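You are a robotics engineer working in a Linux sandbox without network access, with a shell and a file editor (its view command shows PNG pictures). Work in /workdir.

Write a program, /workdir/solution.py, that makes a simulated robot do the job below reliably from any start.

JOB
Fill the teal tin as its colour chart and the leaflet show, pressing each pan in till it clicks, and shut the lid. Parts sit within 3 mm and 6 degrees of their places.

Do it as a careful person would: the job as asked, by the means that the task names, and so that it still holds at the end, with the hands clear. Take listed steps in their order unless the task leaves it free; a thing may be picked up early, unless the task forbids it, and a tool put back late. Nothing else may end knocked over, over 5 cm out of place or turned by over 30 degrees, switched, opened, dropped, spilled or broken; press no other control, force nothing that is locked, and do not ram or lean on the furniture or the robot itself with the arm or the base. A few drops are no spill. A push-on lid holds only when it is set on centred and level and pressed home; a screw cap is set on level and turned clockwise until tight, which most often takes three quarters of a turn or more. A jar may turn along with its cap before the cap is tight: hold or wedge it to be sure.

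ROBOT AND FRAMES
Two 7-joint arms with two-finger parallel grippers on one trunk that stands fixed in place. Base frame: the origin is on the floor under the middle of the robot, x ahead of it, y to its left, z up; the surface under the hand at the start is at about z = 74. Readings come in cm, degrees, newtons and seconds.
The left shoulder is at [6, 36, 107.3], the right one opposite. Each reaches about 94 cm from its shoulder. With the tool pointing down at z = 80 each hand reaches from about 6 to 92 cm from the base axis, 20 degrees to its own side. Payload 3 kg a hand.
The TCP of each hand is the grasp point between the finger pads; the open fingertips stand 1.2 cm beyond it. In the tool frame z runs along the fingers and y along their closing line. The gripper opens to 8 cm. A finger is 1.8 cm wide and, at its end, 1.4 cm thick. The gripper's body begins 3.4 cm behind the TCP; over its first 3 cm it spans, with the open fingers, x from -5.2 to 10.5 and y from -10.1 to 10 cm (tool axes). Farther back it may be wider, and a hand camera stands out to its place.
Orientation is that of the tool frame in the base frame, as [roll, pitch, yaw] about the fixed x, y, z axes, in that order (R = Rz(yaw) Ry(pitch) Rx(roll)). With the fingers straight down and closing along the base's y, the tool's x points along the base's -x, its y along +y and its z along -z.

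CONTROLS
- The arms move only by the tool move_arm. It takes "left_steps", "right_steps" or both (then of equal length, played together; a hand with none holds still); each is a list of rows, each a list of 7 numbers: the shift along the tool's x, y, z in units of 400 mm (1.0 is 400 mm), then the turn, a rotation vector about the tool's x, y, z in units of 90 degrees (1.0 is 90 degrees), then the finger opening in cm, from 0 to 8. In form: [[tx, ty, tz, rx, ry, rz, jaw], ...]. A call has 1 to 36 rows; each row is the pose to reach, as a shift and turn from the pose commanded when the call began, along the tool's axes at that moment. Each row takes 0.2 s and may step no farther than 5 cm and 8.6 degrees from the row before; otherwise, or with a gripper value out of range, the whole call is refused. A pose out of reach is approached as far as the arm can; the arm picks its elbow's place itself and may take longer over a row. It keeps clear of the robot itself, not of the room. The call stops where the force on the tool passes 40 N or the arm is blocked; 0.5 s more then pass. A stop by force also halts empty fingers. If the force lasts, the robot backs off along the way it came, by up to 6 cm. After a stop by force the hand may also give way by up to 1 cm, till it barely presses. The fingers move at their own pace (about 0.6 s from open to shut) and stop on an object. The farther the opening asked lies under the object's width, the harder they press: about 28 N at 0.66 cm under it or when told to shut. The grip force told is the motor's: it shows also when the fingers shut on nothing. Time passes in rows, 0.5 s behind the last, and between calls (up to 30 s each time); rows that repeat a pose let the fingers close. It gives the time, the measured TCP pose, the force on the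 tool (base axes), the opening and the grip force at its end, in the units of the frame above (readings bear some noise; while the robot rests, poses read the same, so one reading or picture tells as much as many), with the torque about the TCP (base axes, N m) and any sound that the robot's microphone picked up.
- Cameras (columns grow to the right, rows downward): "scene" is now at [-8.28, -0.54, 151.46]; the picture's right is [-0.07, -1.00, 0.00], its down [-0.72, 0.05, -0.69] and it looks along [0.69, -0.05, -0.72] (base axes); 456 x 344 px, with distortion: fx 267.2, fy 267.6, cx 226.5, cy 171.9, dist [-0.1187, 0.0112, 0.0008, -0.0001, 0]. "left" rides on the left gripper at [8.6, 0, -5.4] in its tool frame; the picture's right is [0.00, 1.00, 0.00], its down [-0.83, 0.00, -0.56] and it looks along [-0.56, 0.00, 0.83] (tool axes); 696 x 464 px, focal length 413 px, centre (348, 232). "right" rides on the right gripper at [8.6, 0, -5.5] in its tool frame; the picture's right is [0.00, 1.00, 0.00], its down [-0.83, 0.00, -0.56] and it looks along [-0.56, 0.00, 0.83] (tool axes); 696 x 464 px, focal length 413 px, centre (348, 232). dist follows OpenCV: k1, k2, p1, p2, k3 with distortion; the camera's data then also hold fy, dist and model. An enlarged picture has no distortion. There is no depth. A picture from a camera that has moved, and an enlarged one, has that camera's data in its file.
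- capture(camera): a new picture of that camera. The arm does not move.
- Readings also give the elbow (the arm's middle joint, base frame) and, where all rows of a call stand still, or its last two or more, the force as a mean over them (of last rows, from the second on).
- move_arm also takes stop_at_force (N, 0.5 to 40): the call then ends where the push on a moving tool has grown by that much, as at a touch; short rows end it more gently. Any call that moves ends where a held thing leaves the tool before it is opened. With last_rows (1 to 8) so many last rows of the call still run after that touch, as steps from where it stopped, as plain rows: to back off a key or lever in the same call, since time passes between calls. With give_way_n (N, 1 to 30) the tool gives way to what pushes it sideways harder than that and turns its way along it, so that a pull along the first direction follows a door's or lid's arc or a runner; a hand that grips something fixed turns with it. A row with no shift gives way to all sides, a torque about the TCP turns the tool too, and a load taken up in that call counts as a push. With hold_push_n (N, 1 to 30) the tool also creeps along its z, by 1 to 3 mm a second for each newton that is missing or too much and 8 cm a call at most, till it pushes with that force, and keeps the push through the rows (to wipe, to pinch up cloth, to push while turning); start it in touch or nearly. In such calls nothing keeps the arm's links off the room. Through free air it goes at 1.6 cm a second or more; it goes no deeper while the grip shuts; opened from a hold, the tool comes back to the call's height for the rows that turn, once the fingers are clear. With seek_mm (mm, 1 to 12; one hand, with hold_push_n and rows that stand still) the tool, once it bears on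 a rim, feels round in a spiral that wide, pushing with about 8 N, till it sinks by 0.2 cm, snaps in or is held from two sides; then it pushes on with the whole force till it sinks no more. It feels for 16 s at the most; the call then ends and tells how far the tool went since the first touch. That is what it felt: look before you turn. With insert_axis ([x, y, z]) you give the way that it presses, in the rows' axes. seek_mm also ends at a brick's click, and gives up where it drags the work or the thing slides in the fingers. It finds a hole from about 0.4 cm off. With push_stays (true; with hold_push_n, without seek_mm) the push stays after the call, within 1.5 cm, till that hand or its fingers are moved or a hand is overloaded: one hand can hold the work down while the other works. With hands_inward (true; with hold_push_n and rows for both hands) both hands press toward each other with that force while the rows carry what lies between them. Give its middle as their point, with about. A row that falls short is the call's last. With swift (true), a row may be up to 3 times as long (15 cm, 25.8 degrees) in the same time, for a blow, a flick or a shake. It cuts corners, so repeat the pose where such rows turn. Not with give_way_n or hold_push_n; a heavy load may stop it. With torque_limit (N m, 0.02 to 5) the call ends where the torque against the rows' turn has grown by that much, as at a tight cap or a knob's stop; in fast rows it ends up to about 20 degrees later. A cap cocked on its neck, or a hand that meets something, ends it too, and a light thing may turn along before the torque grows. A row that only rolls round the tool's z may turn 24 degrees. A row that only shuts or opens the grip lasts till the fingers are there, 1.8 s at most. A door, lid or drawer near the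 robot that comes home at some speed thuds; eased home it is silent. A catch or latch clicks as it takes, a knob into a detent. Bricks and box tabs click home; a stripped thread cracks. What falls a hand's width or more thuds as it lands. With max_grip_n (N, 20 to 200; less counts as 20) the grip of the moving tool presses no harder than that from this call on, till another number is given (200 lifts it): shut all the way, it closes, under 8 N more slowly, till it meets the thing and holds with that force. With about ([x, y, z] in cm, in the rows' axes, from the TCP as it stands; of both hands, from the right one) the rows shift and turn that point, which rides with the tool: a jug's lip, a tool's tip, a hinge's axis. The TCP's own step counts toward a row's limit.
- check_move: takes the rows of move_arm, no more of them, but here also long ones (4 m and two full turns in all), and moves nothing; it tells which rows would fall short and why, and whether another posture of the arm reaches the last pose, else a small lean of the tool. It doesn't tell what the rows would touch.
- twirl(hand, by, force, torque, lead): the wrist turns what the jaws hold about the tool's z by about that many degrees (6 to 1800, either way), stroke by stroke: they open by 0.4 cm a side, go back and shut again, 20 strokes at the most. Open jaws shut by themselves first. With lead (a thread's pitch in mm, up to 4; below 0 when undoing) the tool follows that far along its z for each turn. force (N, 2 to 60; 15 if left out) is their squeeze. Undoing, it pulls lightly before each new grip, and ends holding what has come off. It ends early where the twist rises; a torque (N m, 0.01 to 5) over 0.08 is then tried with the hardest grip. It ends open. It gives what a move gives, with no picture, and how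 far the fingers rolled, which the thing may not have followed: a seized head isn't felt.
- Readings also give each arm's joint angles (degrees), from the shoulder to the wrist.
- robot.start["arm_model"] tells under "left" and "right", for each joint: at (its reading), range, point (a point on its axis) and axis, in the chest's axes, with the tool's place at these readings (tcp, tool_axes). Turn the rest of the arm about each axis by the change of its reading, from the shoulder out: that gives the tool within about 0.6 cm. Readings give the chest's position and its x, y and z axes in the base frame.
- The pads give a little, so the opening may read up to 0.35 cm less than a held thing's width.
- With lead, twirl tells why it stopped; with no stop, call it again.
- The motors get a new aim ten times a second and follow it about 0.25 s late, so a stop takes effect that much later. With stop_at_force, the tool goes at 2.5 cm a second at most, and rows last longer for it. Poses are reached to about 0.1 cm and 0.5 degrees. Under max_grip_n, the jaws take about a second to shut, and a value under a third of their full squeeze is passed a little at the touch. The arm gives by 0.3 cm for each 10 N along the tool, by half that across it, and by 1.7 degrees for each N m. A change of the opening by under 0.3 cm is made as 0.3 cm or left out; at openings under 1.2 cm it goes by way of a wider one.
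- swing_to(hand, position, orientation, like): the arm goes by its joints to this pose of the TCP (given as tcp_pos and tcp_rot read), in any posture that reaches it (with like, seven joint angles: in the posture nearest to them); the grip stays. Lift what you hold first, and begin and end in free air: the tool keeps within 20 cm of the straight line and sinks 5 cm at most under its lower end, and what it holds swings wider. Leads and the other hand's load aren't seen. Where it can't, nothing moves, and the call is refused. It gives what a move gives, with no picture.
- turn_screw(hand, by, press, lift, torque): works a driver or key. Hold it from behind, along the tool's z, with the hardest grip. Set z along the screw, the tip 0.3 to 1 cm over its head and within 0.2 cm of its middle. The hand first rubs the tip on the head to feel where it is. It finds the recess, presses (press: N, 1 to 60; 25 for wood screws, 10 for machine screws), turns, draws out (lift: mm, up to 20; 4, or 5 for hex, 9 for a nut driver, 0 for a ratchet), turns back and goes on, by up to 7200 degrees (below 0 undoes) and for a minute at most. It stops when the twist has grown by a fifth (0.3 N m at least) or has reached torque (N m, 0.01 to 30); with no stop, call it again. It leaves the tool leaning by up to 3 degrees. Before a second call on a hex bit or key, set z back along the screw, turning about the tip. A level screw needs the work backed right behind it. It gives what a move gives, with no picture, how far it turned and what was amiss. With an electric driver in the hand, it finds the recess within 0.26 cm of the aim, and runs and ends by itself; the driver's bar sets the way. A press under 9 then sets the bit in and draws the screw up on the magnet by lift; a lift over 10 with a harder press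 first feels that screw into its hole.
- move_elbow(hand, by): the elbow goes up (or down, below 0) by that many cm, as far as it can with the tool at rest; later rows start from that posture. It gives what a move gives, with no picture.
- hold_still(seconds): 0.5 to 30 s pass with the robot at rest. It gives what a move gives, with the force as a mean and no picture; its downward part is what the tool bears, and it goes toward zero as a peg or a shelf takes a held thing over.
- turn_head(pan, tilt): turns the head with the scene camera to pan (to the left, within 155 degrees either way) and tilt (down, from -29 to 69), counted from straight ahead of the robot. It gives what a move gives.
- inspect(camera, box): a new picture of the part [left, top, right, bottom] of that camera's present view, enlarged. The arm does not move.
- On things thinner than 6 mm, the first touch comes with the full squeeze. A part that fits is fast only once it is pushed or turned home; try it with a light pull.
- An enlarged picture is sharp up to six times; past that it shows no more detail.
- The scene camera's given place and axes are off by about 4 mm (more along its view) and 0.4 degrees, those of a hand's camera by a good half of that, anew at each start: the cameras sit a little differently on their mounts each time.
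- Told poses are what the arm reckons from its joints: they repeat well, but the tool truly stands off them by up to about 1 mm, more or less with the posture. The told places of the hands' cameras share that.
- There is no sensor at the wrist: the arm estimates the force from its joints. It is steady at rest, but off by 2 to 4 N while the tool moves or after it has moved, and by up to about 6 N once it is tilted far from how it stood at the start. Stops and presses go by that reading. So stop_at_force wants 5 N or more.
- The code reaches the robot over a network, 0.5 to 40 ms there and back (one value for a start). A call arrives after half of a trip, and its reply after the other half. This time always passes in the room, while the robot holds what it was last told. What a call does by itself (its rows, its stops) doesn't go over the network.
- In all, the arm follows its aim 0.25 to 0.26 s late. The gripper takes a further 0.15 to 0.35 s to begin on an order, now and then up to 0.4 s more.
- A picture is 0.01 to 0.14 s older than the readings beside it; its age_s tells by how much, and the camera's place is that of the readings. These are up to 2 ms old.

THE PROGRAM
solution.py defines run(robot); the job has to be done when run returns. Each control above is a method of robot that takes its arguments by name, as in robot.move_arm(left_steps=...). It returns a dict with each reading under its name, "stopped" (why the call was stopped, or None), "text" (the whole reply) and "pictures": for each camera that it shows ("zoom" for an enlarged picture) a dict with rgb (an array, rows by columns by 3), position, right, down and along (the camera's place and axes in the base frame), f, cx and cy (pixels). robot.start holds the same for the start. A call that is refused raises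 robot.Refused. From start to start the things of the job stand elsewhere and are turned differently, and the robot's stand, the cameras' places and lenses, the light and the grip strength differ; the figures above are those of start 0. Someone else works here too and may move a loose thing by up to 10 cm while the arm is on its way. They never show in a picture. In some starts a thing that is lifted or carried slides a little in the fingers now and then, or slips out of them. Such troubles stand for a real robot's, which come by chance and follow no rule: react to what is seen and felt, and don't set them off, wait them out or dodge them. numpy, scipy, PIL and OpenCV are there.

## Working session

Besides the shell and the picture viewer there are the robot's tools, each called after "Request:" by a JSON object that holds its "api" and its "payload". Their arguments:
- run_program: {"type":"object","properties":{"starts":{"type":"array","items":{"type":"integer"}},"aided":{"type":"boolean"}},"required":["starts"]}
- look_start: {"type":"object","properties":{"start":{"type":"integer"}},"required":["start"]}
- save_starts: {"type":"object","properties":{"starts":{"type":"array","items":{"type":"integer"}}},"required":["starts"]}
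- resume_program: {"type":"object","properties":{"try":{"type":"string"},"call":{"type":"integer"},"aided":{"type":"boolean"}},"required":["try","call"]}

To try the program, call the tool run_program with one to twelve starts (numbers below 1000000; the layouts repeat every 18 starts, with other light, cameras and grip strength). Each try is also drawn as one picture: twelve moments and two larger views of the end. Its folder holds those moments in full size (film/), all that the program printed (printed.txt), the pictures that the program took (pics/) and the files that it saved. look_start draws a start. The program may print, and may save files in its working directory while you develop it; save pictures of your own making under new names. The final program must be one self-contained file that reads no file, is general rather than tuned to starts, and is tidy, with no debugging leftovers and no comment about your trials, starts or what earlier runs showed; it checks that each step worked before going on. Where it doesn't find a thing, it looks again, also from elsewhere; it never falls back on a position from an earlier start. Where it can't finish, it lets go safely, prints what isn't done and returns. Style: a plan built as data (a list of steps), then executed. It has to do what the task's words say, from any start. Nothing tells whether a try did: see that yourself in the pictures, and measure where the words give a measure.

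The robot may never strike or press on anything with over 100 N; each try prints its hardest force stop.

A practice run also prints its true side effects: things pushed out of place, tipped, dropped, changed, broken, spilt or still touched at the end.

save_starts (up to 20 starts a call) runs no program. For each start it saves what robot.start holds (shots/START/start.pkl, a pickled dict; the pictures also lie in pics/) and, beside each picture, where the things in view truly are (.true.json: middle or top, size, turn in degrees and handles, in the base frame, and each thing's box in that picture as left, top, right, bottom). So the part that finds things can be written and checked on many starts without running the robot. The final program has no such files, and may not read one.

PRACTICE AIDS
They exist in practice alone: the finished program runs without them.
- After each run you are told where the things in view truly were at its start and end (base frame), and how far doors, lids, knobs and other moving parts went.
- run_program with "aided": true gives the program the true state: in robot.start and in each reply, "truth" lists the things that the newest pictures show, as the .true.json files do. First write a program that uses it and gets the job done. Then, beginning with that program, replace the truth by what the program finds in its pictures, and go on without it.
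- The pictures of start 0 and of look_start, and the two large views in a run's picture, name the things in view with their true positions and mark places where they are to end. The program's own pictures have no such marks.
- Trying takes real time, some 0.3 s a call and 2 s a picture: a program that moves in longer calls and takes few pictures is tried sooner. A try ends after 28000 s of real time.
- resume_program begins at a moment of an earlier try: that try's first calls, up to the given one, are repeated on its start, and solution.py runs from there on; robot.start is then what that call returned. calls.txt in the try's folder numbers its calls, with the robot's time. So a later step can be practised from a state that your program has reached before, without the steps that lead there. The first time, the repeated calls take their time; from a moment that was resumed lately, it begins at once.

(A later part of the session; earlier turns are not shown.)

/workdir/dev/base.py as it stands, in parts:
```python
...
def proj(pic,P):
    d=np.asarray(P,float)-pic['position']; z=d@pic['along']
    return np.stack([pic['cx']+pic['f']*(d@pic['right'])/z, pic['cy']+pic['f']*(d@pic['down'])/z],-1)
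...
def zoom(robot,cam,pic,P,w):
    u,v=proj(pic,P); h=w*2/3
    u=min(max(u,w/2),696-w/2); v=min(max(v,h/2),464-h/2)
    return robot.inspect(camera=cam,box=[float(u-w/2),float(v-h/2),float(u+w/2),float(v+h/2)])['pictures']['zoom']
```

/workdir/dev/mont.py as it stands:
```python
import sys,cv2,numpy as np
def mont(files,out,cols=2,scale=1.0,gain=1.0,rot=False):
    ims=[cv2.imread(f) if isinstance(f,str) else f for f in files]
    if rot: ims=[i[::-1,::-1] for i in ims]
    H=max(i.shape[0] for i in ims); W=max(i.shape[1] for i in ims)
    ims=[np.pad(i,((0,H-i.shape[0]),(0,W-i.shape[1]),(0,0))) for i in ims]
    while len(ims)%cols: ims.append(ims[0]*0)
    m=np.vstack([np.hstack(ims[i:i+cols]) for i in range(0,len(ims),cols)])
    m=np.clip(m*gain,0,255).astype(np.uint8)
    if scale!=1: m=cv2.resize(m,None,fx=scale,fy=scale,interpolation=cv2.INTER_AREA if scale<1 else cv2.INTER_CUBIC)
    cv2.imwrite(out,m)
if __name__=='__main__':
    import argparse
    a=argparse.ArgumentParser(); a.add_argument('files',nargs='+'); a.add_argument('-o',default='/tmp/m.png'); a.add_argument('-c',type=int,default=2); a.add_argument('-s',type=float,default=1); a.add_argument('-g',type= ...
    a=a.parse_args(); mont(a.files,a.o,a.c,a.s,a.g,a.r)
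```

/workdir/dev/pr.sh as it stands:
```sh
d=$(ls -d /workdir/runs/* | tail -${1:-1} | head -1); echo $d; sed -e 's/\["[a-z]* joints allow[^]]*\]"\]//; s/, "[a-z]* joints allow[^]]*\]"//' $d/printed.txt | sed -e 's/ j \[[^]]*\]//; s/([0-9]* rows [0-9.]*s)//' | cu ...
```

```bash
cd /workdir; dev/pr.sh; ls runs/005_start0/pics | grep png | tr '\n' ' '
```

```text
/workdir/runs/005_start0
right aim [ 69.5 -33.7  82. ] at [69.52, -33.72, 82.0] [179.9, 0.0, 103.0] F [1.4, -2.5, -2.9] T [0.2, 0.3, 0.0] o 3.16 0.0 t 2.9  None 
right aim [ 69.5 -33.7  76.9] at [69.49, -33.72, 76.89] [179.9, 0.0, 103.0] F [1.5, -1.0, -0.7] T [0.07, 0.23, -0.05] o 3.16 0.1 t 4.2  None 
    {'name': 'large purple pan', 'centre': [69.5, -33.7, 75.4], 'size': [2.2, 3.4, 1.6], 'yaw': -167.0, 'tilt': 0, 'foot_top_z': [74.6, 76.2]}
right aim [ 69.5 -33.7  76.9] at [69.49, -33.72, 76.89] [179.9, 0.0, 103.0] F [1.7, -1.0, -0.4] T [0.07, 0.25, -0.05] o 2.07 28.0 t 6.0  None 
    {'name': 'large purple pan', 'centre': [69.5, -33.7, 75.4], 'size': [2.2, 3.4, 1.6], 'yaw': -167.0, 'tilt': 0, 'foot_top_z': [74.6, 76.2]}
right aim [ 69.5 -33.7  82. ] at [69.44, -33.65, 82.03] [-180.0, 0.0, 103.0] F [3.0, -1.8, 0.2] T [0.16, 0.43, 0.06] o 2.07 28.1 t 6.9  None 
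right aim [69.73 -7.44 82.  ] at [69.71, -7.42, 82.04] [-179.9, 0.0, -173.0] F [-0.7, -4.3, 0.3] T [0.46, -0.03, 0.04] o 2.07 28.1 t 9.6  None 
right aim [69.73 -7.44 77.9 ] at [69.71, -7.43, 77.89] [-180.0, 0.0, -173.1] F [1.8, -3.2, 0.7] T [0.28, 0.35, 0.09] o 2.07 28.0 t 10.9  None 
    {'name': 'large purple pan', 'centre': [69.7, -7.4, 76.4], 'size': [2.2, 3.4, 1.6], 'yaw': -83.0, 'tilt': 0, 'foot_top_z': [75.6, 77.2]}
    {'name': 'teal tin', 'centre': [66.1, -6.3, 74.8], 'size': [22.6, 14.0, 1.6], 'yaw': -83.0, 'tilt': 0, 'foot_top_z': [74.0, 75.6]}
right aim [69.73 -7.44 77.5 ] at [69.69, -7.42, 77.49] [-180.0, 0.0, -173.1] F [1.9, -3.2, 0.3] T [0.26, 0.35, 0.03] o 2.07 27.5 t 12.0  None 
right aim [69.73 -7.44 77.4 ] at [69.69, -7.44, 77.38] [-180.0, 0.0, -173.1] F [-1.0, -3.3, -0.4] T [0.28, 0.02, 0.04] o 2.07 28.2 t 13.1  None 
right aim [69.73 -7.44 77.3 ] at [69.69, -7.41, 77.28] [-180.0, 0.0, -173.1] F [0.2, -1.7, 1.4] T [0.12, 0.18, 0.02] o 2.07 27.7 t 14.2  None 
right aim [69.73 -7.44 77.2 ] at [69.68, -7.4, 77.18] [-180.0, 0.0, -173.1] F [0.2, -1.7, 0.5] T [0.1, 0.17, 0.02] o 2.07 28.0 t 15.3  None 
right aim [69.73 -7.44 77.1 ] at [69.69, -7.42, 77.07] [-180.0, 0.0, -173.1] F [1.6, -1.4, 0.0] T [0.07, 0.33, 0.02] o 2.07 27.9 t 16.4  None 
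right aim [69.73 -7.44 77.  ] at [69.71, -7.43, 76.96] [-180.0, 0.0, -173.1] F [0.6, -2.1, 0.3] T [0.16, 0.21, 0.03] o 2.07 27.8 t 17.5  None 
right aim [69.73 -7.44 76.9 ] at [69.68, -7.43, 76.87] [-180.0, 0.0, -173.1] F [1.8, -2.4, -1.0] T [0.2, 0.34, 0.02] o 2.07 28.1 t 18.6  None 
right aim [69.73 -7.44 76.8 ] at [69.67, -7.41, 76.75] [-180.0, 0.0, -173.1] F [0.2, -1.9, 0.7] T [0.16, 0.2, -0.01] o 2.07 28.2 t 19.7  None 
right aim [69.73 -7.44 76.7 ] at [69.69, -7.4, 76.72] [-180.0, 0.0, -173.1] F [1.4, -1.1, 2.2] T [0.12, 0.3, -0.03] o 2.07 27.6 t 20.8  None 
right aim [69.73 -7.44 76.6 ] at [69.7, -7.4, 76.72] [-180.0, 0.0, -173.1] F [0.8, -1.3, 3.2] T [0.09, 0.27, -0.01] o 2.07 28.3 t 21.9  None 
right aim [69.73 -7.44 76.5 ] at [69.71, -7.39, 76.72] [-180.0, 0.0, -173.1] F [0.6, -1.3, 4.8] T [0.08, 0.32, -0.02] o 2.07 27.7 t 23.0  None 
right aim [69.73 -7.44 76.4 ] at [69.76, -7.39, 76.72] [-180.0, 0.0, -173.1] F [0.0, -1.6, 6.8] T [0.07, 0.31, -0.02] o 2.07 27.9 t 24.1  None 
right aim [69.73 -7.44 76.3 ] at [69.77, -7.38, 76.72] [-180.0, 0.0, -173.2] F [-1.4, -2.3, 9.0] T [0.06, 0.34, -0.03] o 2.07 28.2 t 25.2  None 
    {'name': 'large purple pan', 'centre': [69.7, -7.4, 75.2], 'size': [2.2, 3.4, 1.6], 'yaw': -83.0, 'tilt': 0, 'foot_top_z': [74.4, 76.0]}
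    {'name': 'teal tin', 'centre': [66.0, -6.2, 74.8], 'size': [22.6, 14.0, 1.6], 'yaw': -83.0, 'tilt': 0, 'foot_top_z': [74.0, 75.6]}
right aim [69.73 -7.44 76.3 ] at [69.75, -7.39, 76.74] [180.0, 0.0, -173.1] F [1.1, -1.3, 1.9] T [0.1, 0.3, -0.02] o 3.2 0.0 t 27.8  None 
right aim [69.73 -7.44 80.  ] at [69.67, -7.43, 79.92] [180.0, -0.1, -173.2] F [1.3, -2.0, -2.3] T [0.27, 0.27, 0.12] o 3.2 0.1 t 28.5  None 
    {'name': 'large purple pan', 'centre': [69.7, -7.4, 75.2], 'size': [2.2, 3.4, 1.6], 'yaw': -83.0, 'tilt': 0, 'foot_top_z': [74.4, 76.0]}
    {'name': 'teal tin', 'centre': [66.0, -6.2, 74.8], 'size': [22.6, 14.0, 1.6], 'yaw': -83.0, 'tilt': 0, 'foot_top_z': [74.0, 75.6]}
right aim [69.73 -7.44 80.  ] at [69.69, -7.43, 79.96] [180.0, 0.0, -173.2] F [-1.3, -1.6, -2.7] T [0.2, 0.03, 0.1] o 0.0 22.0 t 30.3  None 
right aim [69.73 -7.44 78.2 ] at [69.78, -7.39, 78.25] [180.0, 0.0, -173.2] F [-0.8, -1.9, -0.7] T [0.14, 0.13, 0.01] o 0.0 21.2 t 31.0  None 
right aim [69.73 -7.44 78.  ] at [69.74, -7.41, 78.02] [180.0, 0.0, -173.2] F [2.3, -2.8, 0.1] T [0.22, 0.48, 0.04] o 0.0 21.5 t 32.1  None 
right aim [69.73 -7.44 77.85] at [69.74, -7.4, 77.92] [180.0, 0.0, -173.2] F [1.2, -1.2, -0.3] T [0.07, 0.33, 0.01] o 0.0 22.1 t 33.2  None 
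right aim [69.73 -7.44 77.7 ] at [69.73, -7.42, 77.69] [180.0, 0.0, -173.2] F [1.7, -2.4, 1.8] T [0.17, 0.39, 0.03] o 0.0 21.9 t 34.3  None 
right aim [69.73 -7.44 77.55] at [69.73, -7.41, 77.58] [180.0, 0.0, -173.2] F [3.0, -2.5, 2.1] T [0.17, 0.54, 0.02] o 0.0 22.4 t 35.4  None 
right aim [69.73 -7.44 77.4 ] at [69.73, -7.41, 77.44] [180.0, 0.0, -173.2] F [0.5, -3.3, 1.6] T [0.27, 0.32, 0.02] o 0.0 22.3 t 36.5  None 
right aim [69.73 -7.44 77.25] at [69.73, -7.4, 77.27] [180.0, 0.0, -173.2] F [0.7, -1.3, 1.0] T [0.09, 0.32, -0.03] o 0.0 22.0 t 37.6  None 
right aim [69.73 -7.44 77.1 ] at [69.75, -7.39, 77.24] [180.0, 0.0, -173.2] F [0.4, -2.1, 3.8] T [0.18, 0.3, -0.03] o 0.0 21.9 t 38.7  None 
right aim [69.73 -7.44 76.95] at [69.76, -7.39, 77.23] [180.0, 0.0, -173.2] F [-1.3, -3.0, 7.1] T [0.16, 0.34, -0.01] o 0.0 22.1 t 39.8  None 
right aim [69.73 -7.44 76.8 ] at [69.77, -7.4, 77.23] [179.9, 0.0, -173.2] F [-1.8, -1.7, 9.1] T [0.16, 0.37, -0.01] o 0.0 22.0 t 40.9  None 
right aim [69.73 -7.44 76.65] at [69.77, -7.39, 77.22] [180.0, 0.1, -173.2] F [-1.6, -3.8, 12.2] T [0.13, 0.36, -0.02] o 0.0 21.7 t 42.0  None 
right aim [69.73 -7.44 76.5 ] at [69.77, -7.39, 77.22] [179.9, 0.2, -173.2] F [-1.9, -2.8, 13.7] T [0.17, 0.37, -0.03] o 0.0 21.8 t 43.1  None 
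right aim [69.73 -7.44 76.35] at [69.78, -7.4, 77.22] [179.9, 0.2, -173.2] F [-3.4, -3.2, 17.5] T [0.13, 0.42, -0.04] o 0.0 22.2 t 44.2  None 
right aim [69.73 -7.44 76.2 ] at [69.75, -7.41, 77.13] [180.0, 0.1, -173.2] F [-4.4, -4.7, 18.2] T [0.21, 0.46, -0.06] o 0.0 22.0 t 45.3  None ["right joints allow a turn about the tool's z of: [120.0, -250.0]", 'heard: snap']
right aim [69.73 -7.44 76.05] at [69.81, -7.37, 77.12] [180.0, 0.1, -173.2] F [-4.6, -4.5, 21.0] T [0.15, 0.52, -0.05] o 0.0 22.2 t 46.4  None 
right aim [69.73 -7.44 82.  ] at [69.69, -7.49, 81.99] [180.0, 0.0, -173.2] F [-1.5, -2.3, 0.8] T [0.11, -0.05, 0.08] o 0.0 21.5 t 47.5  None 
    {'name': 'large purple pan', 'centre': [69.8, -7.4, 75.1], 'size': [2.2, 3.4, 1.6], 'yaw': -83.0, 'tilt': 0, 'foot_top_z': [74.3, 75.9]}
    {'name': 'teal tin', 'centre': [66.1, -6.2, 74.8], 'size': [22.6, 14.0, 1.6], 'yaw': -83.0, 'tilt': 0, 'foot_top_z': [74.0, 75.6]}
right aim [ 55.9 -29.   82. ] at [55.86, -28.98, 82.01] [-180.0, -0.1, 96.3] F [0.8, -0.2, -1.4] T [0.03, 0.09, 0.1] o 3.2 0.2 t 50.8  None 
right aim [ 55.9 -29.   76.9] at [55.88, -29.01, 76.87] [-180.0, -0.1, 96.0] F [-0.4, -0.1, 0.6] T [-0.1, 0.09, -0.05] o 3.2 0.0 t 52.1  None 
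    {'name': 'large beige pan', 'centre': [55.9, -29.0, 75.4], 'size': [2.2, 3.4, 1.6], 'yaw': 6.0, 'tilt': 0, 'foot_top_z': [74.6, 76.2]}
right aim [ 55.9 -29.   76.9] at [55.87, -29.01, 76.87] [-180.0, -0.1, 96.0] F [-0.5, 0.0, 0.7] T [-0.08, 0.09, -0.03] o 2.07 28.3 t 53.8  None 
    {'name': 'large beige pan', 'centre': [55.9, -29.0, 75.4], 'size': [2.2, 3.4, 1.6], 'yaw': 6.0, 'tilt': 0, 'foot_top_z': [74.6, 76.2]}
right aim [ 55.9 -29.   82. ] at [55.86, -29.01, 82.02] [-180.0, -0.1, 95.9] F [0.1, -2.5, -1.7] T [0.13, 0.18, 0.17] o 2.07 27.6 t 54.7  None 
right aim [69.52 -4.93 82.  ] at [69.54, -4.98, 81.98] [180.0, 0.1, -173.3] F [0.0, -2.6, -0.8] T [0.19, 0.1, 0.12] o 2.07 28.0 t 57.6  None 
right aim [69.52 -4.93 77.9 ] at [69.47, -4.94, 77.87] [-180.0, 0.2, -172.8] F [1.9, -2.0, 1.4] T [0.14, 0.31, 0.06] o 2.07 27.8 t 58.9  None 
    {'name': 'large beige pan', 'centre': [69.5, -5.0, 76.4], 'size': [2.2, 3.4, 1.6], 'yaw': 97.0, 'tilt': 0, 'foot_top_z': [75.6, 77.2]}
    {'name': 'teal tin', 'centre': [66.1, -6.2, 74.8], 'size': [22.6, 14.0, 1.6], 'yaw': -83.0, 'tilt': 0, 'foot_top_z': [74.0, 75.6]}
right aim [69.52 -4.93 77.5 ] at [69.47, -4.95, 77.49] [-180.0, 0.2, -172.8] F [2.6, -1.5, 0.2] T [0.12, 0.4, 0.11] o 2.07 28.0 t 60.1  None 
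right aim [69.52 -4.93 77.4 ] at [69.49, -4.94, 77.37] [-180.0, 0.2, -172.8] F [0.9, -0.5, 0.2] T [0.02, 0.21, 0.14] o 2.07 28.2 t 61.2  None 
right aim [69.52 -4.93 77.3 ] at [69.47, -4.92, 77.28] [-180.0, 0.2, -172.8] F [0.6, -1.8, 1.5] T [0.16, 0.2, 0.11] o 2.07 27.8 t 62.3  None 
right aim [69.52 -4.93 77.2 ] at [69.5, -4.95, 77.19] [-180.0, 0.2, -172.8] F [1.2, -2.9, -0.5] T [0.29, 0.26, 0.11] o 2.07 28.1 t 63.4  None 
right aim [69.52 -4.93 77.1 ] at [69.5, -4.95, 77.15] [-180.0, 0.2, -172.8] F [1.0, -1.7, 1.4] T [0.19, 0.27, 0.07] o 2.07 28.2 t 64.5  None 
right aim [69.52 -4.93 77.  ] at [69.5, -4.95, 77.14] [-179.9, 0.2, -172.8] F [0.7, -2.0, 2.7] T [0.19, 0.26, 0.08] o 2.07 28.1 t 65.6  None 
right aim [69.52 -4.93 76.9 ] at [69.51, -4.94, 77.14] [-179.9, 0.1, -172.9] F [0.0, -2.5, 4.6] T [0.16, 0.3, 0.07] o 2.07 28.2 t 66.7  None 
right aim [69.52 -4.93 76.8 ] at [69.51, -4.94, 77.14] [-179.8, 0.1, -172.9] F [-0.9, -2.9, 6.8] T [0.1, 0.31, 0.04] o 2.07 28.0 t 67.8  None 
right aim [69.52 -4.93 76.7 ] at [69.5, -4.92, 77.11] [-179.8, 0.2, -172.9] F [-1.8, -3.1, 8.3] T [0.07, 0.31, 0.03] o 2.07 27.7 t 68.9  None 
right aim [69.52 -4.93 76.6 ] at [69.5, -4.92, 77.11] [-179.7, 0.2, -172.9] F [-2.6, -3.2, 10.2] T [0.0, 0.3, 0.02] o 2.07 27.3 t 70.0  None 
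right aim [69.52 -4.93 76.5 ] at [69.51, -4.91, 77.11] [-179.7, 0.2, -173.0] F [-3.3, -3.8, 12.1] T [0.0, 0.34, -0.01] o 2.07 28.0 t 71.1  None 
right aim [69.52 -4.93 76.4 ] at [69.52, -4.91, 77.1] [-179.6, 0.2, -173.0] F [-4.1, -4.3, 13.9] T [-0.02, 0.35, -0.03] o 2.07 28.0 t 72.2  None 
right aim [69.52 -4.93 76.3 ] at [69.54, -4.9, 77.1] [-179.6, 0.2, -173.0] F [-4.9, -4.4, 15.7] T [-0.08, 0.36, -0.03] o 2.07 27.7 t 73.3  None 
    {'name': 'large beige pan', 'centre': [69.6, -4.9, 75.6], 'size': [2.2, 3.4, 1.6], 'yaw': 97.0, 'tilt': 1, 'foot_top_z': [74.8, 76.5]}
    {'name': 'teal tin', 'centre': [66.1, -6.2, 74.8], 'size': [22.6, 14.0, 1.6], 'yaw': -83.0, 'tilt': 0, 'foot_top_z': [74.0, 75.6]}
right aim [69.52 -4.93 76.3 ] at [69.61, -4.91, 77.12] [-179.5, 0.1, -173.0] F [0.5, -2.5, -0.5] T [0.3, 0.19, 0.1] o 3.2 0.2 t 75.4  None 
right aim [69.52 -4.93 80.  ] at [69.49, -4.94, 80.0] [180.0, 0.3, -173.0] F [2.5, -2.1, -0.1] T [0.19, 0.31, -0.02] o 3.2 0.1 t 76.3  None 
    {'name': 'large beige pan', 'centre': [69.5, -4.8, 75.3], 'size': [2.2, 3.4, 1.6], 'yaw': 99.0, 'tilt': 15, 'foot_top_z': [74.3, 76.4]}
    {'name': 'teal tin', 'centre': [66.1, -6.2, 74.8], 'size': [22.6, 14.0, 1.6], 'yaw': -83.0, 'tilt': 0, 'foot_top_z': [74.0, 75.6]}
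right aim [69.52 -4.93 80.  ] at [69.5, -4.92, 79.99] [180.0, 0.2, -173.0] F [2.5, -2.9, -0.6] T [0.26, 0.31, 0.0] o 0.0 21.7 t 78.0  None 
right aim [69.52 -4.93 78.2 ] at [69.49, -4.93, 78.22] [-179.9, 0.0, -173.0] F [0.9, -1.1, 0.9] T [-0.06, 0.22, 0.07] o 0.0 21.2 t 78.7  None 
right aim [69.52 -4.93 78.  ] at [69.48, -4.95, 77.97] [-179.9, 0.0, -173.0] F [1.4, -1.0, -0.9] T [-0.06, 0.26, 0.1] o 0.0 20.9 t 79.8  None 
right aim [69.52 -4.93 77.85] at [69.49, -4.93, 77.85] [-179.9, 0.0, -173.0] F [0.4, -0.8, -0.1] T [-0.08, 0.18, 0.07] o 0.0 21.8 t 80.9  None 
right aim [69.52 -4.93 77.7 ] at [69.48, -4.94, 77.69] [-179.9, 0.0, -173.0] F [0.7, 0.5, 0.2] T [-0.2, 0.16, 0.05] o 0.0 22.1 t 82.0  None 
right aim [69.52 -4.93 77.55] at [69.49, -4.94, 77.59] [-179.9, 0.0, -173.0] F [2.1, -2.9, 1.4] T [0.11, 0.3, 0.09] o 0.0 21.4 t 83.1  None 
right aim [69.52 -4.93 77.4 ] at [69.52, -4.96, 77.58] [-179.9, 0.0, -173.0] F [1.4, -3.6, 4.4] T [0.05, 0.34, 0.09] o 0.0 22.1 t 84.2  None 
right aim [69.52 -4.93 77.25] at [69.52, -4.96, 77.57] [-179.9, 0.0, -173.0] F [0.1, -3.7, 6.5] T [0.03, 0.36, 0.09] o 0.0 22.4 t 85.3  None 
right aim [69.52 -4.93 77.1 ] at [69.53, -4.96, 77.56] [-179.8, -0.1, -173.0] F [-1.4, -4.4, 10.2] T [0.01, 0.41, 0.07] o 0.0 22.0 t 86.4  None 
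right aim [69.52 -4.93 76.95] at [69.54, -4.95, 77.56] [-179.8, -0.1, -173.1] F [-2.2, -4.8, 12.2] T [-0.03, 0.45, 0.07] o 0.0 21.8 t 87.6  None 
right aim [69.52 -4.93 76.8 ] at [69.57, -4.93, 77.55] [-179.8, -0.1, -173.1] F [-3.0, -5.2, 14.1] T [-0.05, 0.45, 0.06] o 0.0 22.0 t 88.7  None 
right aim [69.52 -4.93 76.65] at [69.59, -4.92, 77.55] [-179.8, 0.0, -173.1] F [-2.2, -5.5, 17.1] T [-0.08, 0.45, 0.04] o 0.0 21.5 t 89.8  None 
right aim [69.52 -4.93 76.5 ] at [69.59, -4.91, 77.54] [-179.7, 0.0, -173.1] F [-3.1, -6.3, 19.1] T [-0.07, 0.5, 0.05] o 0.0 21.4 t 90.9  None 
right aim [69.52 -4.93 76.35] at [69.6, -4.89, 77.53] [-179.7, 0.0, -173.1] F [-4.8, -7.0, 22.7] T [-0.16, 0.55, 0.01] o 0.0 22.5 t 92.0  None 
right aim [69.52 -4.93 76.2 ] at [69.61, -4.88, 77.53] [-179.7, 0.0, -173.1] F [-5.8, -7.4, 24.8] T [-0.16, 0.56, 0.01] o 0.0 22.3 t 93.1  None 
right aim [69.52 -4.93 76.05] at [69.61, -4.86, 77.53] [-179.7, 0.0, -173.1] F [-6.3, -6.5, 27.9] T [-0.18, 0.6, 0.02] o 0.0 21.9 t 94.2  None 
right aim [69.52 -4.93 82.  ] at [69.48, -4.97, 81.97] [-179.9, 0.0, -173.0] F [2.0, -1.8, 0.1] T [0.14, 0.29, 0.11] o 0.0 22.2 t 95.1  None 
    {'name': 'large beige pan', 'centre': [69.6, -4.7, 75.3], 'size': [2.2, 3.4, 1.6], 'yaw': 99.0, 'tilt': 14, 'foot_top_z': [74.3, 76.4]}
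    {'name': 'teal tin', 'centre': [66.2, -6.1, 74.8], 'size': [22.6, 14.0, 1.6], 'yaw': -83.0, 'tilt': 0, 'foot_top_z': [74.0, 75.6]}
right aim [62.37 -4.32 80.  ] at [62.32, -4.35, 80.01] [179.8, -0.1, -173.1] F [2.8, -1.0, 0.1] T [0.15, 0.33, 0.04] o 6.39 0.0 t 96.4  None 
right aim [62.37 -4.32 75.85] at [62.36, -4.34, 75.88] [179.8, -0.1, -173.1] F [0.6, -2.5, -0.2] T [0.29, 0.22, 0.0] o 6.39 0.1 t 97.7  None 
right aim [62.37 -4.32 75.85] at [62.37, -4.33, 75.82] [179.9, -0.1, -173.0] F [-0.5, -2.0, -0.3] T [0.31, 0.06, -0.05] o 5.78 27.6 t 99.4  None 
    {'name': 'teal tin', 'centre': [66.3, -6.3, 74.8], 'size': [22.6, 14.0, 1.6], 'yaw': -83.0, 'tilt': 0, 'foot_top_z': [74.0, 75.6]}
right aim [54.89 -5.24 75.85] at [54.86, -5.22, 75.82] [179.8, -0.1, -173.0] F [2.2, -2.2, 0.1] T [0.29, 0.39, 0.11] o 5.78 28.2 t 101.9  None 
right aim [54.89 -5.24 75.85] at [54.86, -5.22, 75.82] [179.8, -0.1, -173.0] F [2.7, -2.6, -0.3] T [0.25, 0.45, 0.14] o 6.36 0.1 t 103.6  None 
right aim [54.89 -5.24 86.  ] at [54.82, -5.26, 85.99] [179.8, 0.0, -173.0] F [-0.8, -2.3, -0.4] T [0.2, 0.07, 0.06] o 6.36 0.1 t 104.8  None 
    {'name': 'teal tin', 'centre': [58.8, -7.2, 74.8], 'size': [22.6, 14.0, 1.6], 'yaw': -83.0, 'tilt': 0, 'foot_top_z': [74.0, 75.6]}
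000_left.png 000_right.png 000_scene.png 003_right.png 006_right.png 010_right.png 011_zoom.png 028_right.png 029_zoom.png 033_right.png 034_zoom.png 055_right.png 056_zoom.png 060_right.png 062_right.png 067_right.png 068_zoom.png 084_right.png 085_zoom.png 089_right.png 090_zoom.png 111_right.png 112_zoom.png 117_right.png 122_right.png 
```

```bash
cd /workdir/runs/005_start0/pics; M="python3 /workdir/dev/mont.py"; $M 010_right.png 011_zoom.png 029_zoom.png 056_zoom.png 085_zoom.png 090_zoom.png -r -o /tmp/m1.png
```

```text
(no output)
```

View /tmp/m1.png

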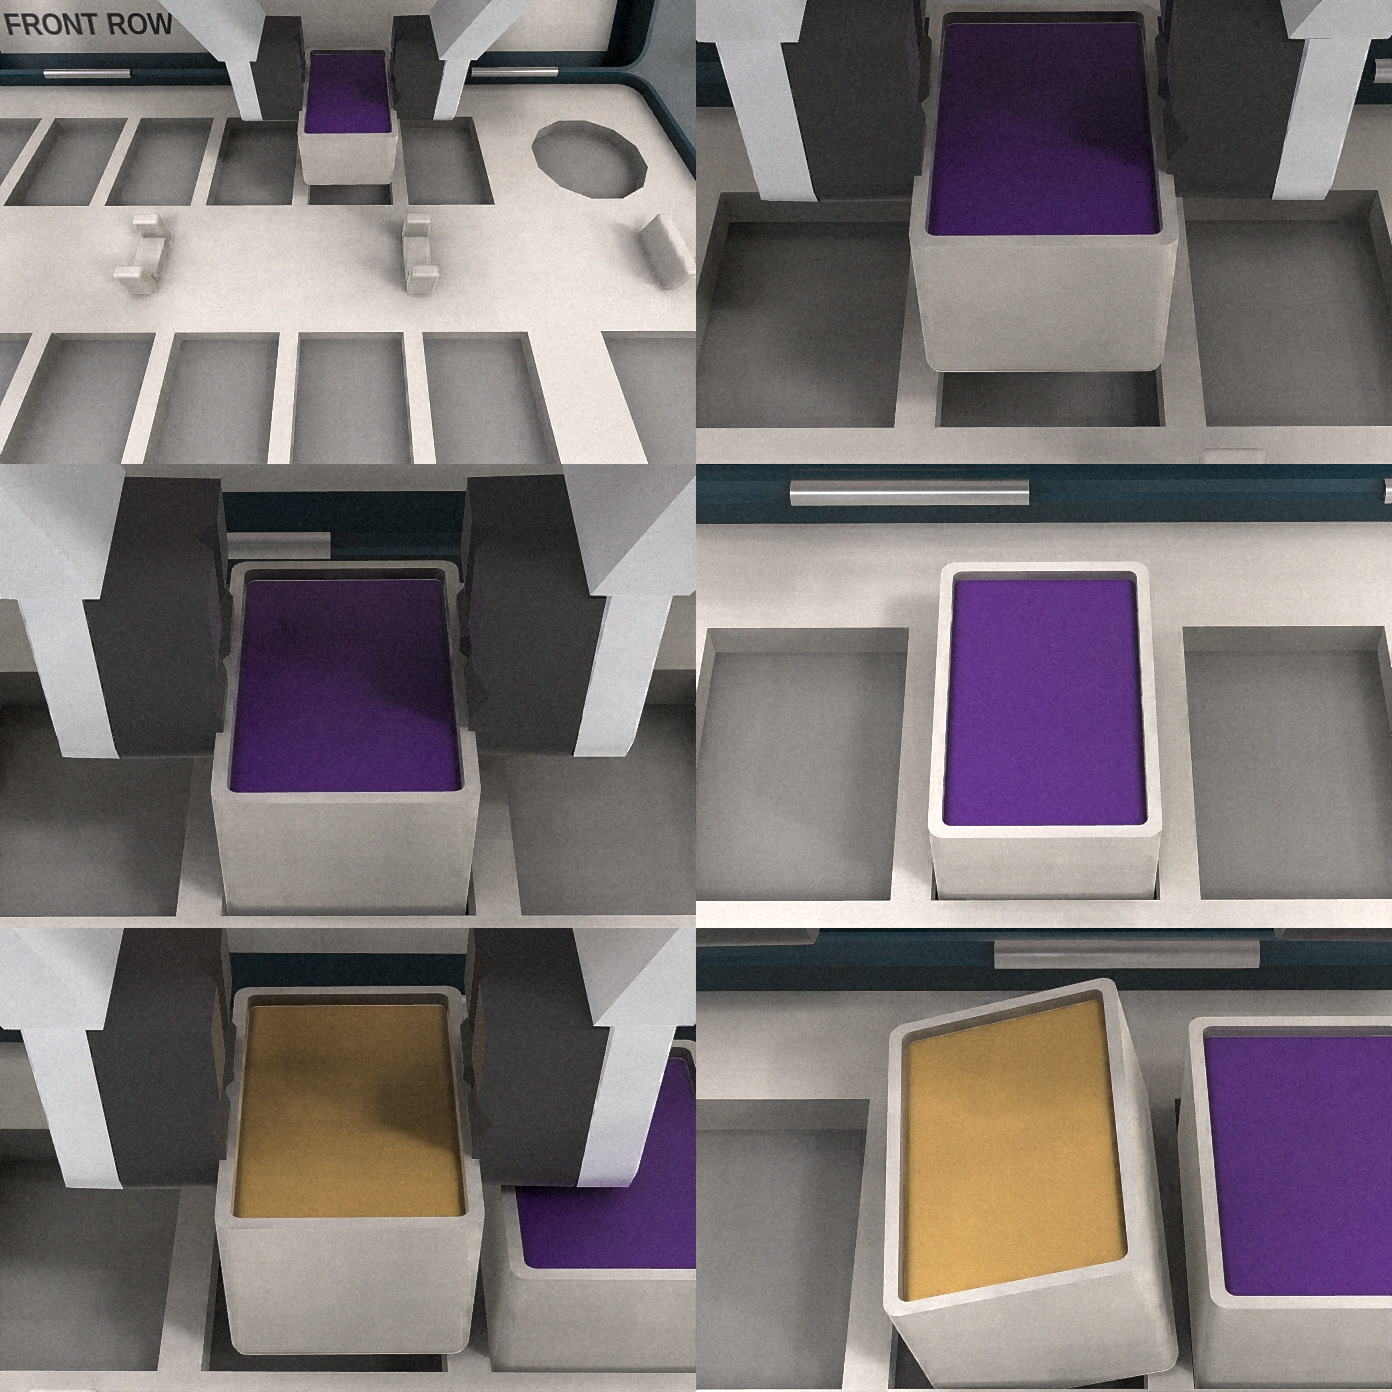

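```bash
cd /workdir; cat > /tmp/a.py <<'E'
import sys; sys.path.insert(0,'dev')
from base import *
from mont import mont
def projd(pic,P):
    d=np.asarray(P,float)-pic['position']; z=d@pic['along']; x=d@pic['right']/z; y=d@pic['down']/z
    if 'dist' in pic:
        k1,k2,p1,p2,k3=pic['dist']; r=x*x+y*y; g=1+k1*r+k2*r*r+k3*r**3
        x,y=x*g+2*p1*x*y+p2*(r+2*x*x),y*g+p1*(r+2*y*y)+2*p2*x*y
    return np.stack([pic['cx']+pic['f']*x,pic['cy']+pic.get('fy',pic['f'])*y],-1)
ims=[]
for s in range(18):
    d=pickle.load(open(f'shots/{s}/start.pkl','rb')); p=d['pictures']['scene']
    if s<18: print({k:v for k,v in p.items() if k not in('rgb','position','right','down','along')})
    k=4
    y,x=np.meshgrid(np.arange(45,-65,-1/k),np.arange(110,30,-1/k))
    uv=projd(p,np.stack([x,y,0*x+74.3],-1)).astype(np.float32)
    m=cv2.remap(p['rgb'],uv[...,0]-.5,uv[...,1]-.5,cv2.INTER_CUBIC)[...,::-1].copy()
    m=np.clip(m*(110/m.mean()),0,255).astype(np.uint8)
    px=lambda x,y:(int((45-y)*k),int((110-x)*k))
    for sy in (36,-36): cv2.circle(m,px(6,sy),79*k,(0,255,255),1)
    for xx in range(40,110,10): cv2.putText(m,str(xx),px(xx,45),0,.35,(255,255,255)); cv2.line(m,px(xx,45),px(xx,38),(255,255,255))
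    cv2.putText(m,str(s),(400,20),0,.6,(0,0,255),2)
    ims.append(m)
mont(ims[:9],'/tmp/m1.png',3);mont(ims[9:],'/tmp/m2.png',3)
E
python3 /tmp/a.py
```

```text
{'f': 267.2, 'cx': 226.5, 'cy': 171.9, 'fy': 267.6, 'dist': array([-1.187e-01,  1.120e-02,  8.000e-04, -1.000e-04,  0.000e+00]), 'model': 'radial', 'age_s': 0.053}
{'f': 266.0, 'cx': 226.5, 'cy': 171.9, 'fy': 266.4, 'dist': array([-1.187e-01,  1.120e-02,  8.000e-04, -1.000e-04,  0.000e+00]), 'model': 'radial', 'age_s': 0.08}
{'f': 277.9, 'cx': 226.5, 'cy': 171.9, 'fy': 278.3, 'dist': array([-1.187e-01,  1.120e-02,  8.000e-04, -1.000e-04,  0.000e+00]), 'model': 'radial', 'age_s': 0.042}
{'f': 249.3, 'cx': 226.5, 'cy': 171.9, 'fy': 249.7, 'dist': array([-1.187e-01,  1.120e-02,  8.000e-04, -1.000e-04,  0.000e+00]), 'model': 'radial', 'age_s': 0.036}
{'f': 255.7, 'cx': 226.5, 'cy': 171.9, 'fy': 256.2, 'dist': array([-1.187e-01,  1.120e-02,  8.000e-04, -1.000e-04,  0.000e+00]), 'model': 'radial', 'age_s': 0.046}
{'f': 265.7, 'cx': 226.5, 'cy': 171.9, 'fy': 266.2, 'dist': array([-1.187e-01,  1.120e-02,  8.000e-04, -1.000e-04,  0.000e+00]), 'model': 'radial', 'age_s': 0.09}
{'f': 232.8, 'cx': 226.5, 'cy': 171.9, 'fy': 233.2, 'dist': array([-1.187e-01,  1.120e-02,  8.000e-04, -1.000e-04,  0.000e+00]), 'model': 'radial', 'age_s': 0.04}
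{'f': 248.0, 'cx': 226.5, 'cy': 171.9, 'fy': 248.4, 'dist': array([-1.187e-01,  1.120e-02,  8.000e-04, -1.000e-04,  0.000e+00]), 'model': 'radial', 'age_s': 0.042}
{'f': 239.9, 'cx': 226.5, 'cy': 171.9, 'fy': 240.4, 'dist': array([-1.187e-01,  1.120e-02,  8.000e-04, -1.000e-04,  0.000e+00]), 'model': 'radial', 'age_s': 0.034}
{'f': 249.8, 'cx': 226.5, 'cy': 171.9, 'fy': 250.3, 'dist': array([-1.187e-01,  1.120e-02,  8.000e-04, -1.000e-04,  0.000e+00]), 'model': 'radial', 'age_s': 0.092}
{'f': 233.6, 'cx': 226.5, 'cy': 171.9, 'fy': 234.0, 'dist': array([-1.187e-01,  1.120e-02,  8.000e-04, -1.000e-04,  0.000e+00]), 'model': 'radial', 'age_s': 0.099}
{'f': 229.0, 'cx': 226.5, 'cy': 171.9, 'fy': 229.4, 'dist': array([-1.187e-01,  1.120e-02,  8.000e-04, -1.000e-04,  0.000e+00]), 'model': 'radial', 'age_s': 0.03}
{'f': 254.5, 'cx': 226.5, 'cy': 171.9, 'fy': 255.0, 'dist': array([-1.187e-01,  1.120e-02,  8.000e-04, -1.000e-04,  0.000e+00]), 'model': 'radial', 'age_s': 0.124}
{'f': 259.4, 'cx': 226.5, 'cy': 171.9, 'fy': 259.9, 'dist': array([-1.187e-01,  1.120e-02,  8.000e-04, -1.000e-04,  0.000e+00]), 'model': 'radial', 'age_s': 0.016}
{'f': 248.7, 'cx': 226.5, 'cy': 171.9, 'fy': 249.1, 'dist': array([-1.187e-01,  1.120e-02,  8.000e-04, -1.000e-04,  0.000e+00]), 'model': 'radial', 'age_s': 0.042}
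{'f': 235.0, 'cx': 226.5, 'cy': 171.9, 'fy': 235.4, 'dist': array([-1.187e-01,  1.120e-02,  8.000e-04, -1.000e-04,  0.000e+00]), 'model': 'radial', 'age_s': 0.034}
{'f': 237.8, 'cx': 226.5, 'cy': 171.9, 'fy': 238.2, 'dist': array([-1.187e-01,  1.120e-02,  8.000e-04, -1.000e-04,  0.000e+00]), 'model': 'radial', 'age_s': 0.029}
{'f': 268.3, 'cx': 226.5, 'cy': 171.9, 'fy': 268.8, 'dist': array([-1.187e-01,  1.120e-02,  8.000e-04, -1.000e-04,  0.000e+00]), 'model': 'radial', 'age_s': 0.049}
```

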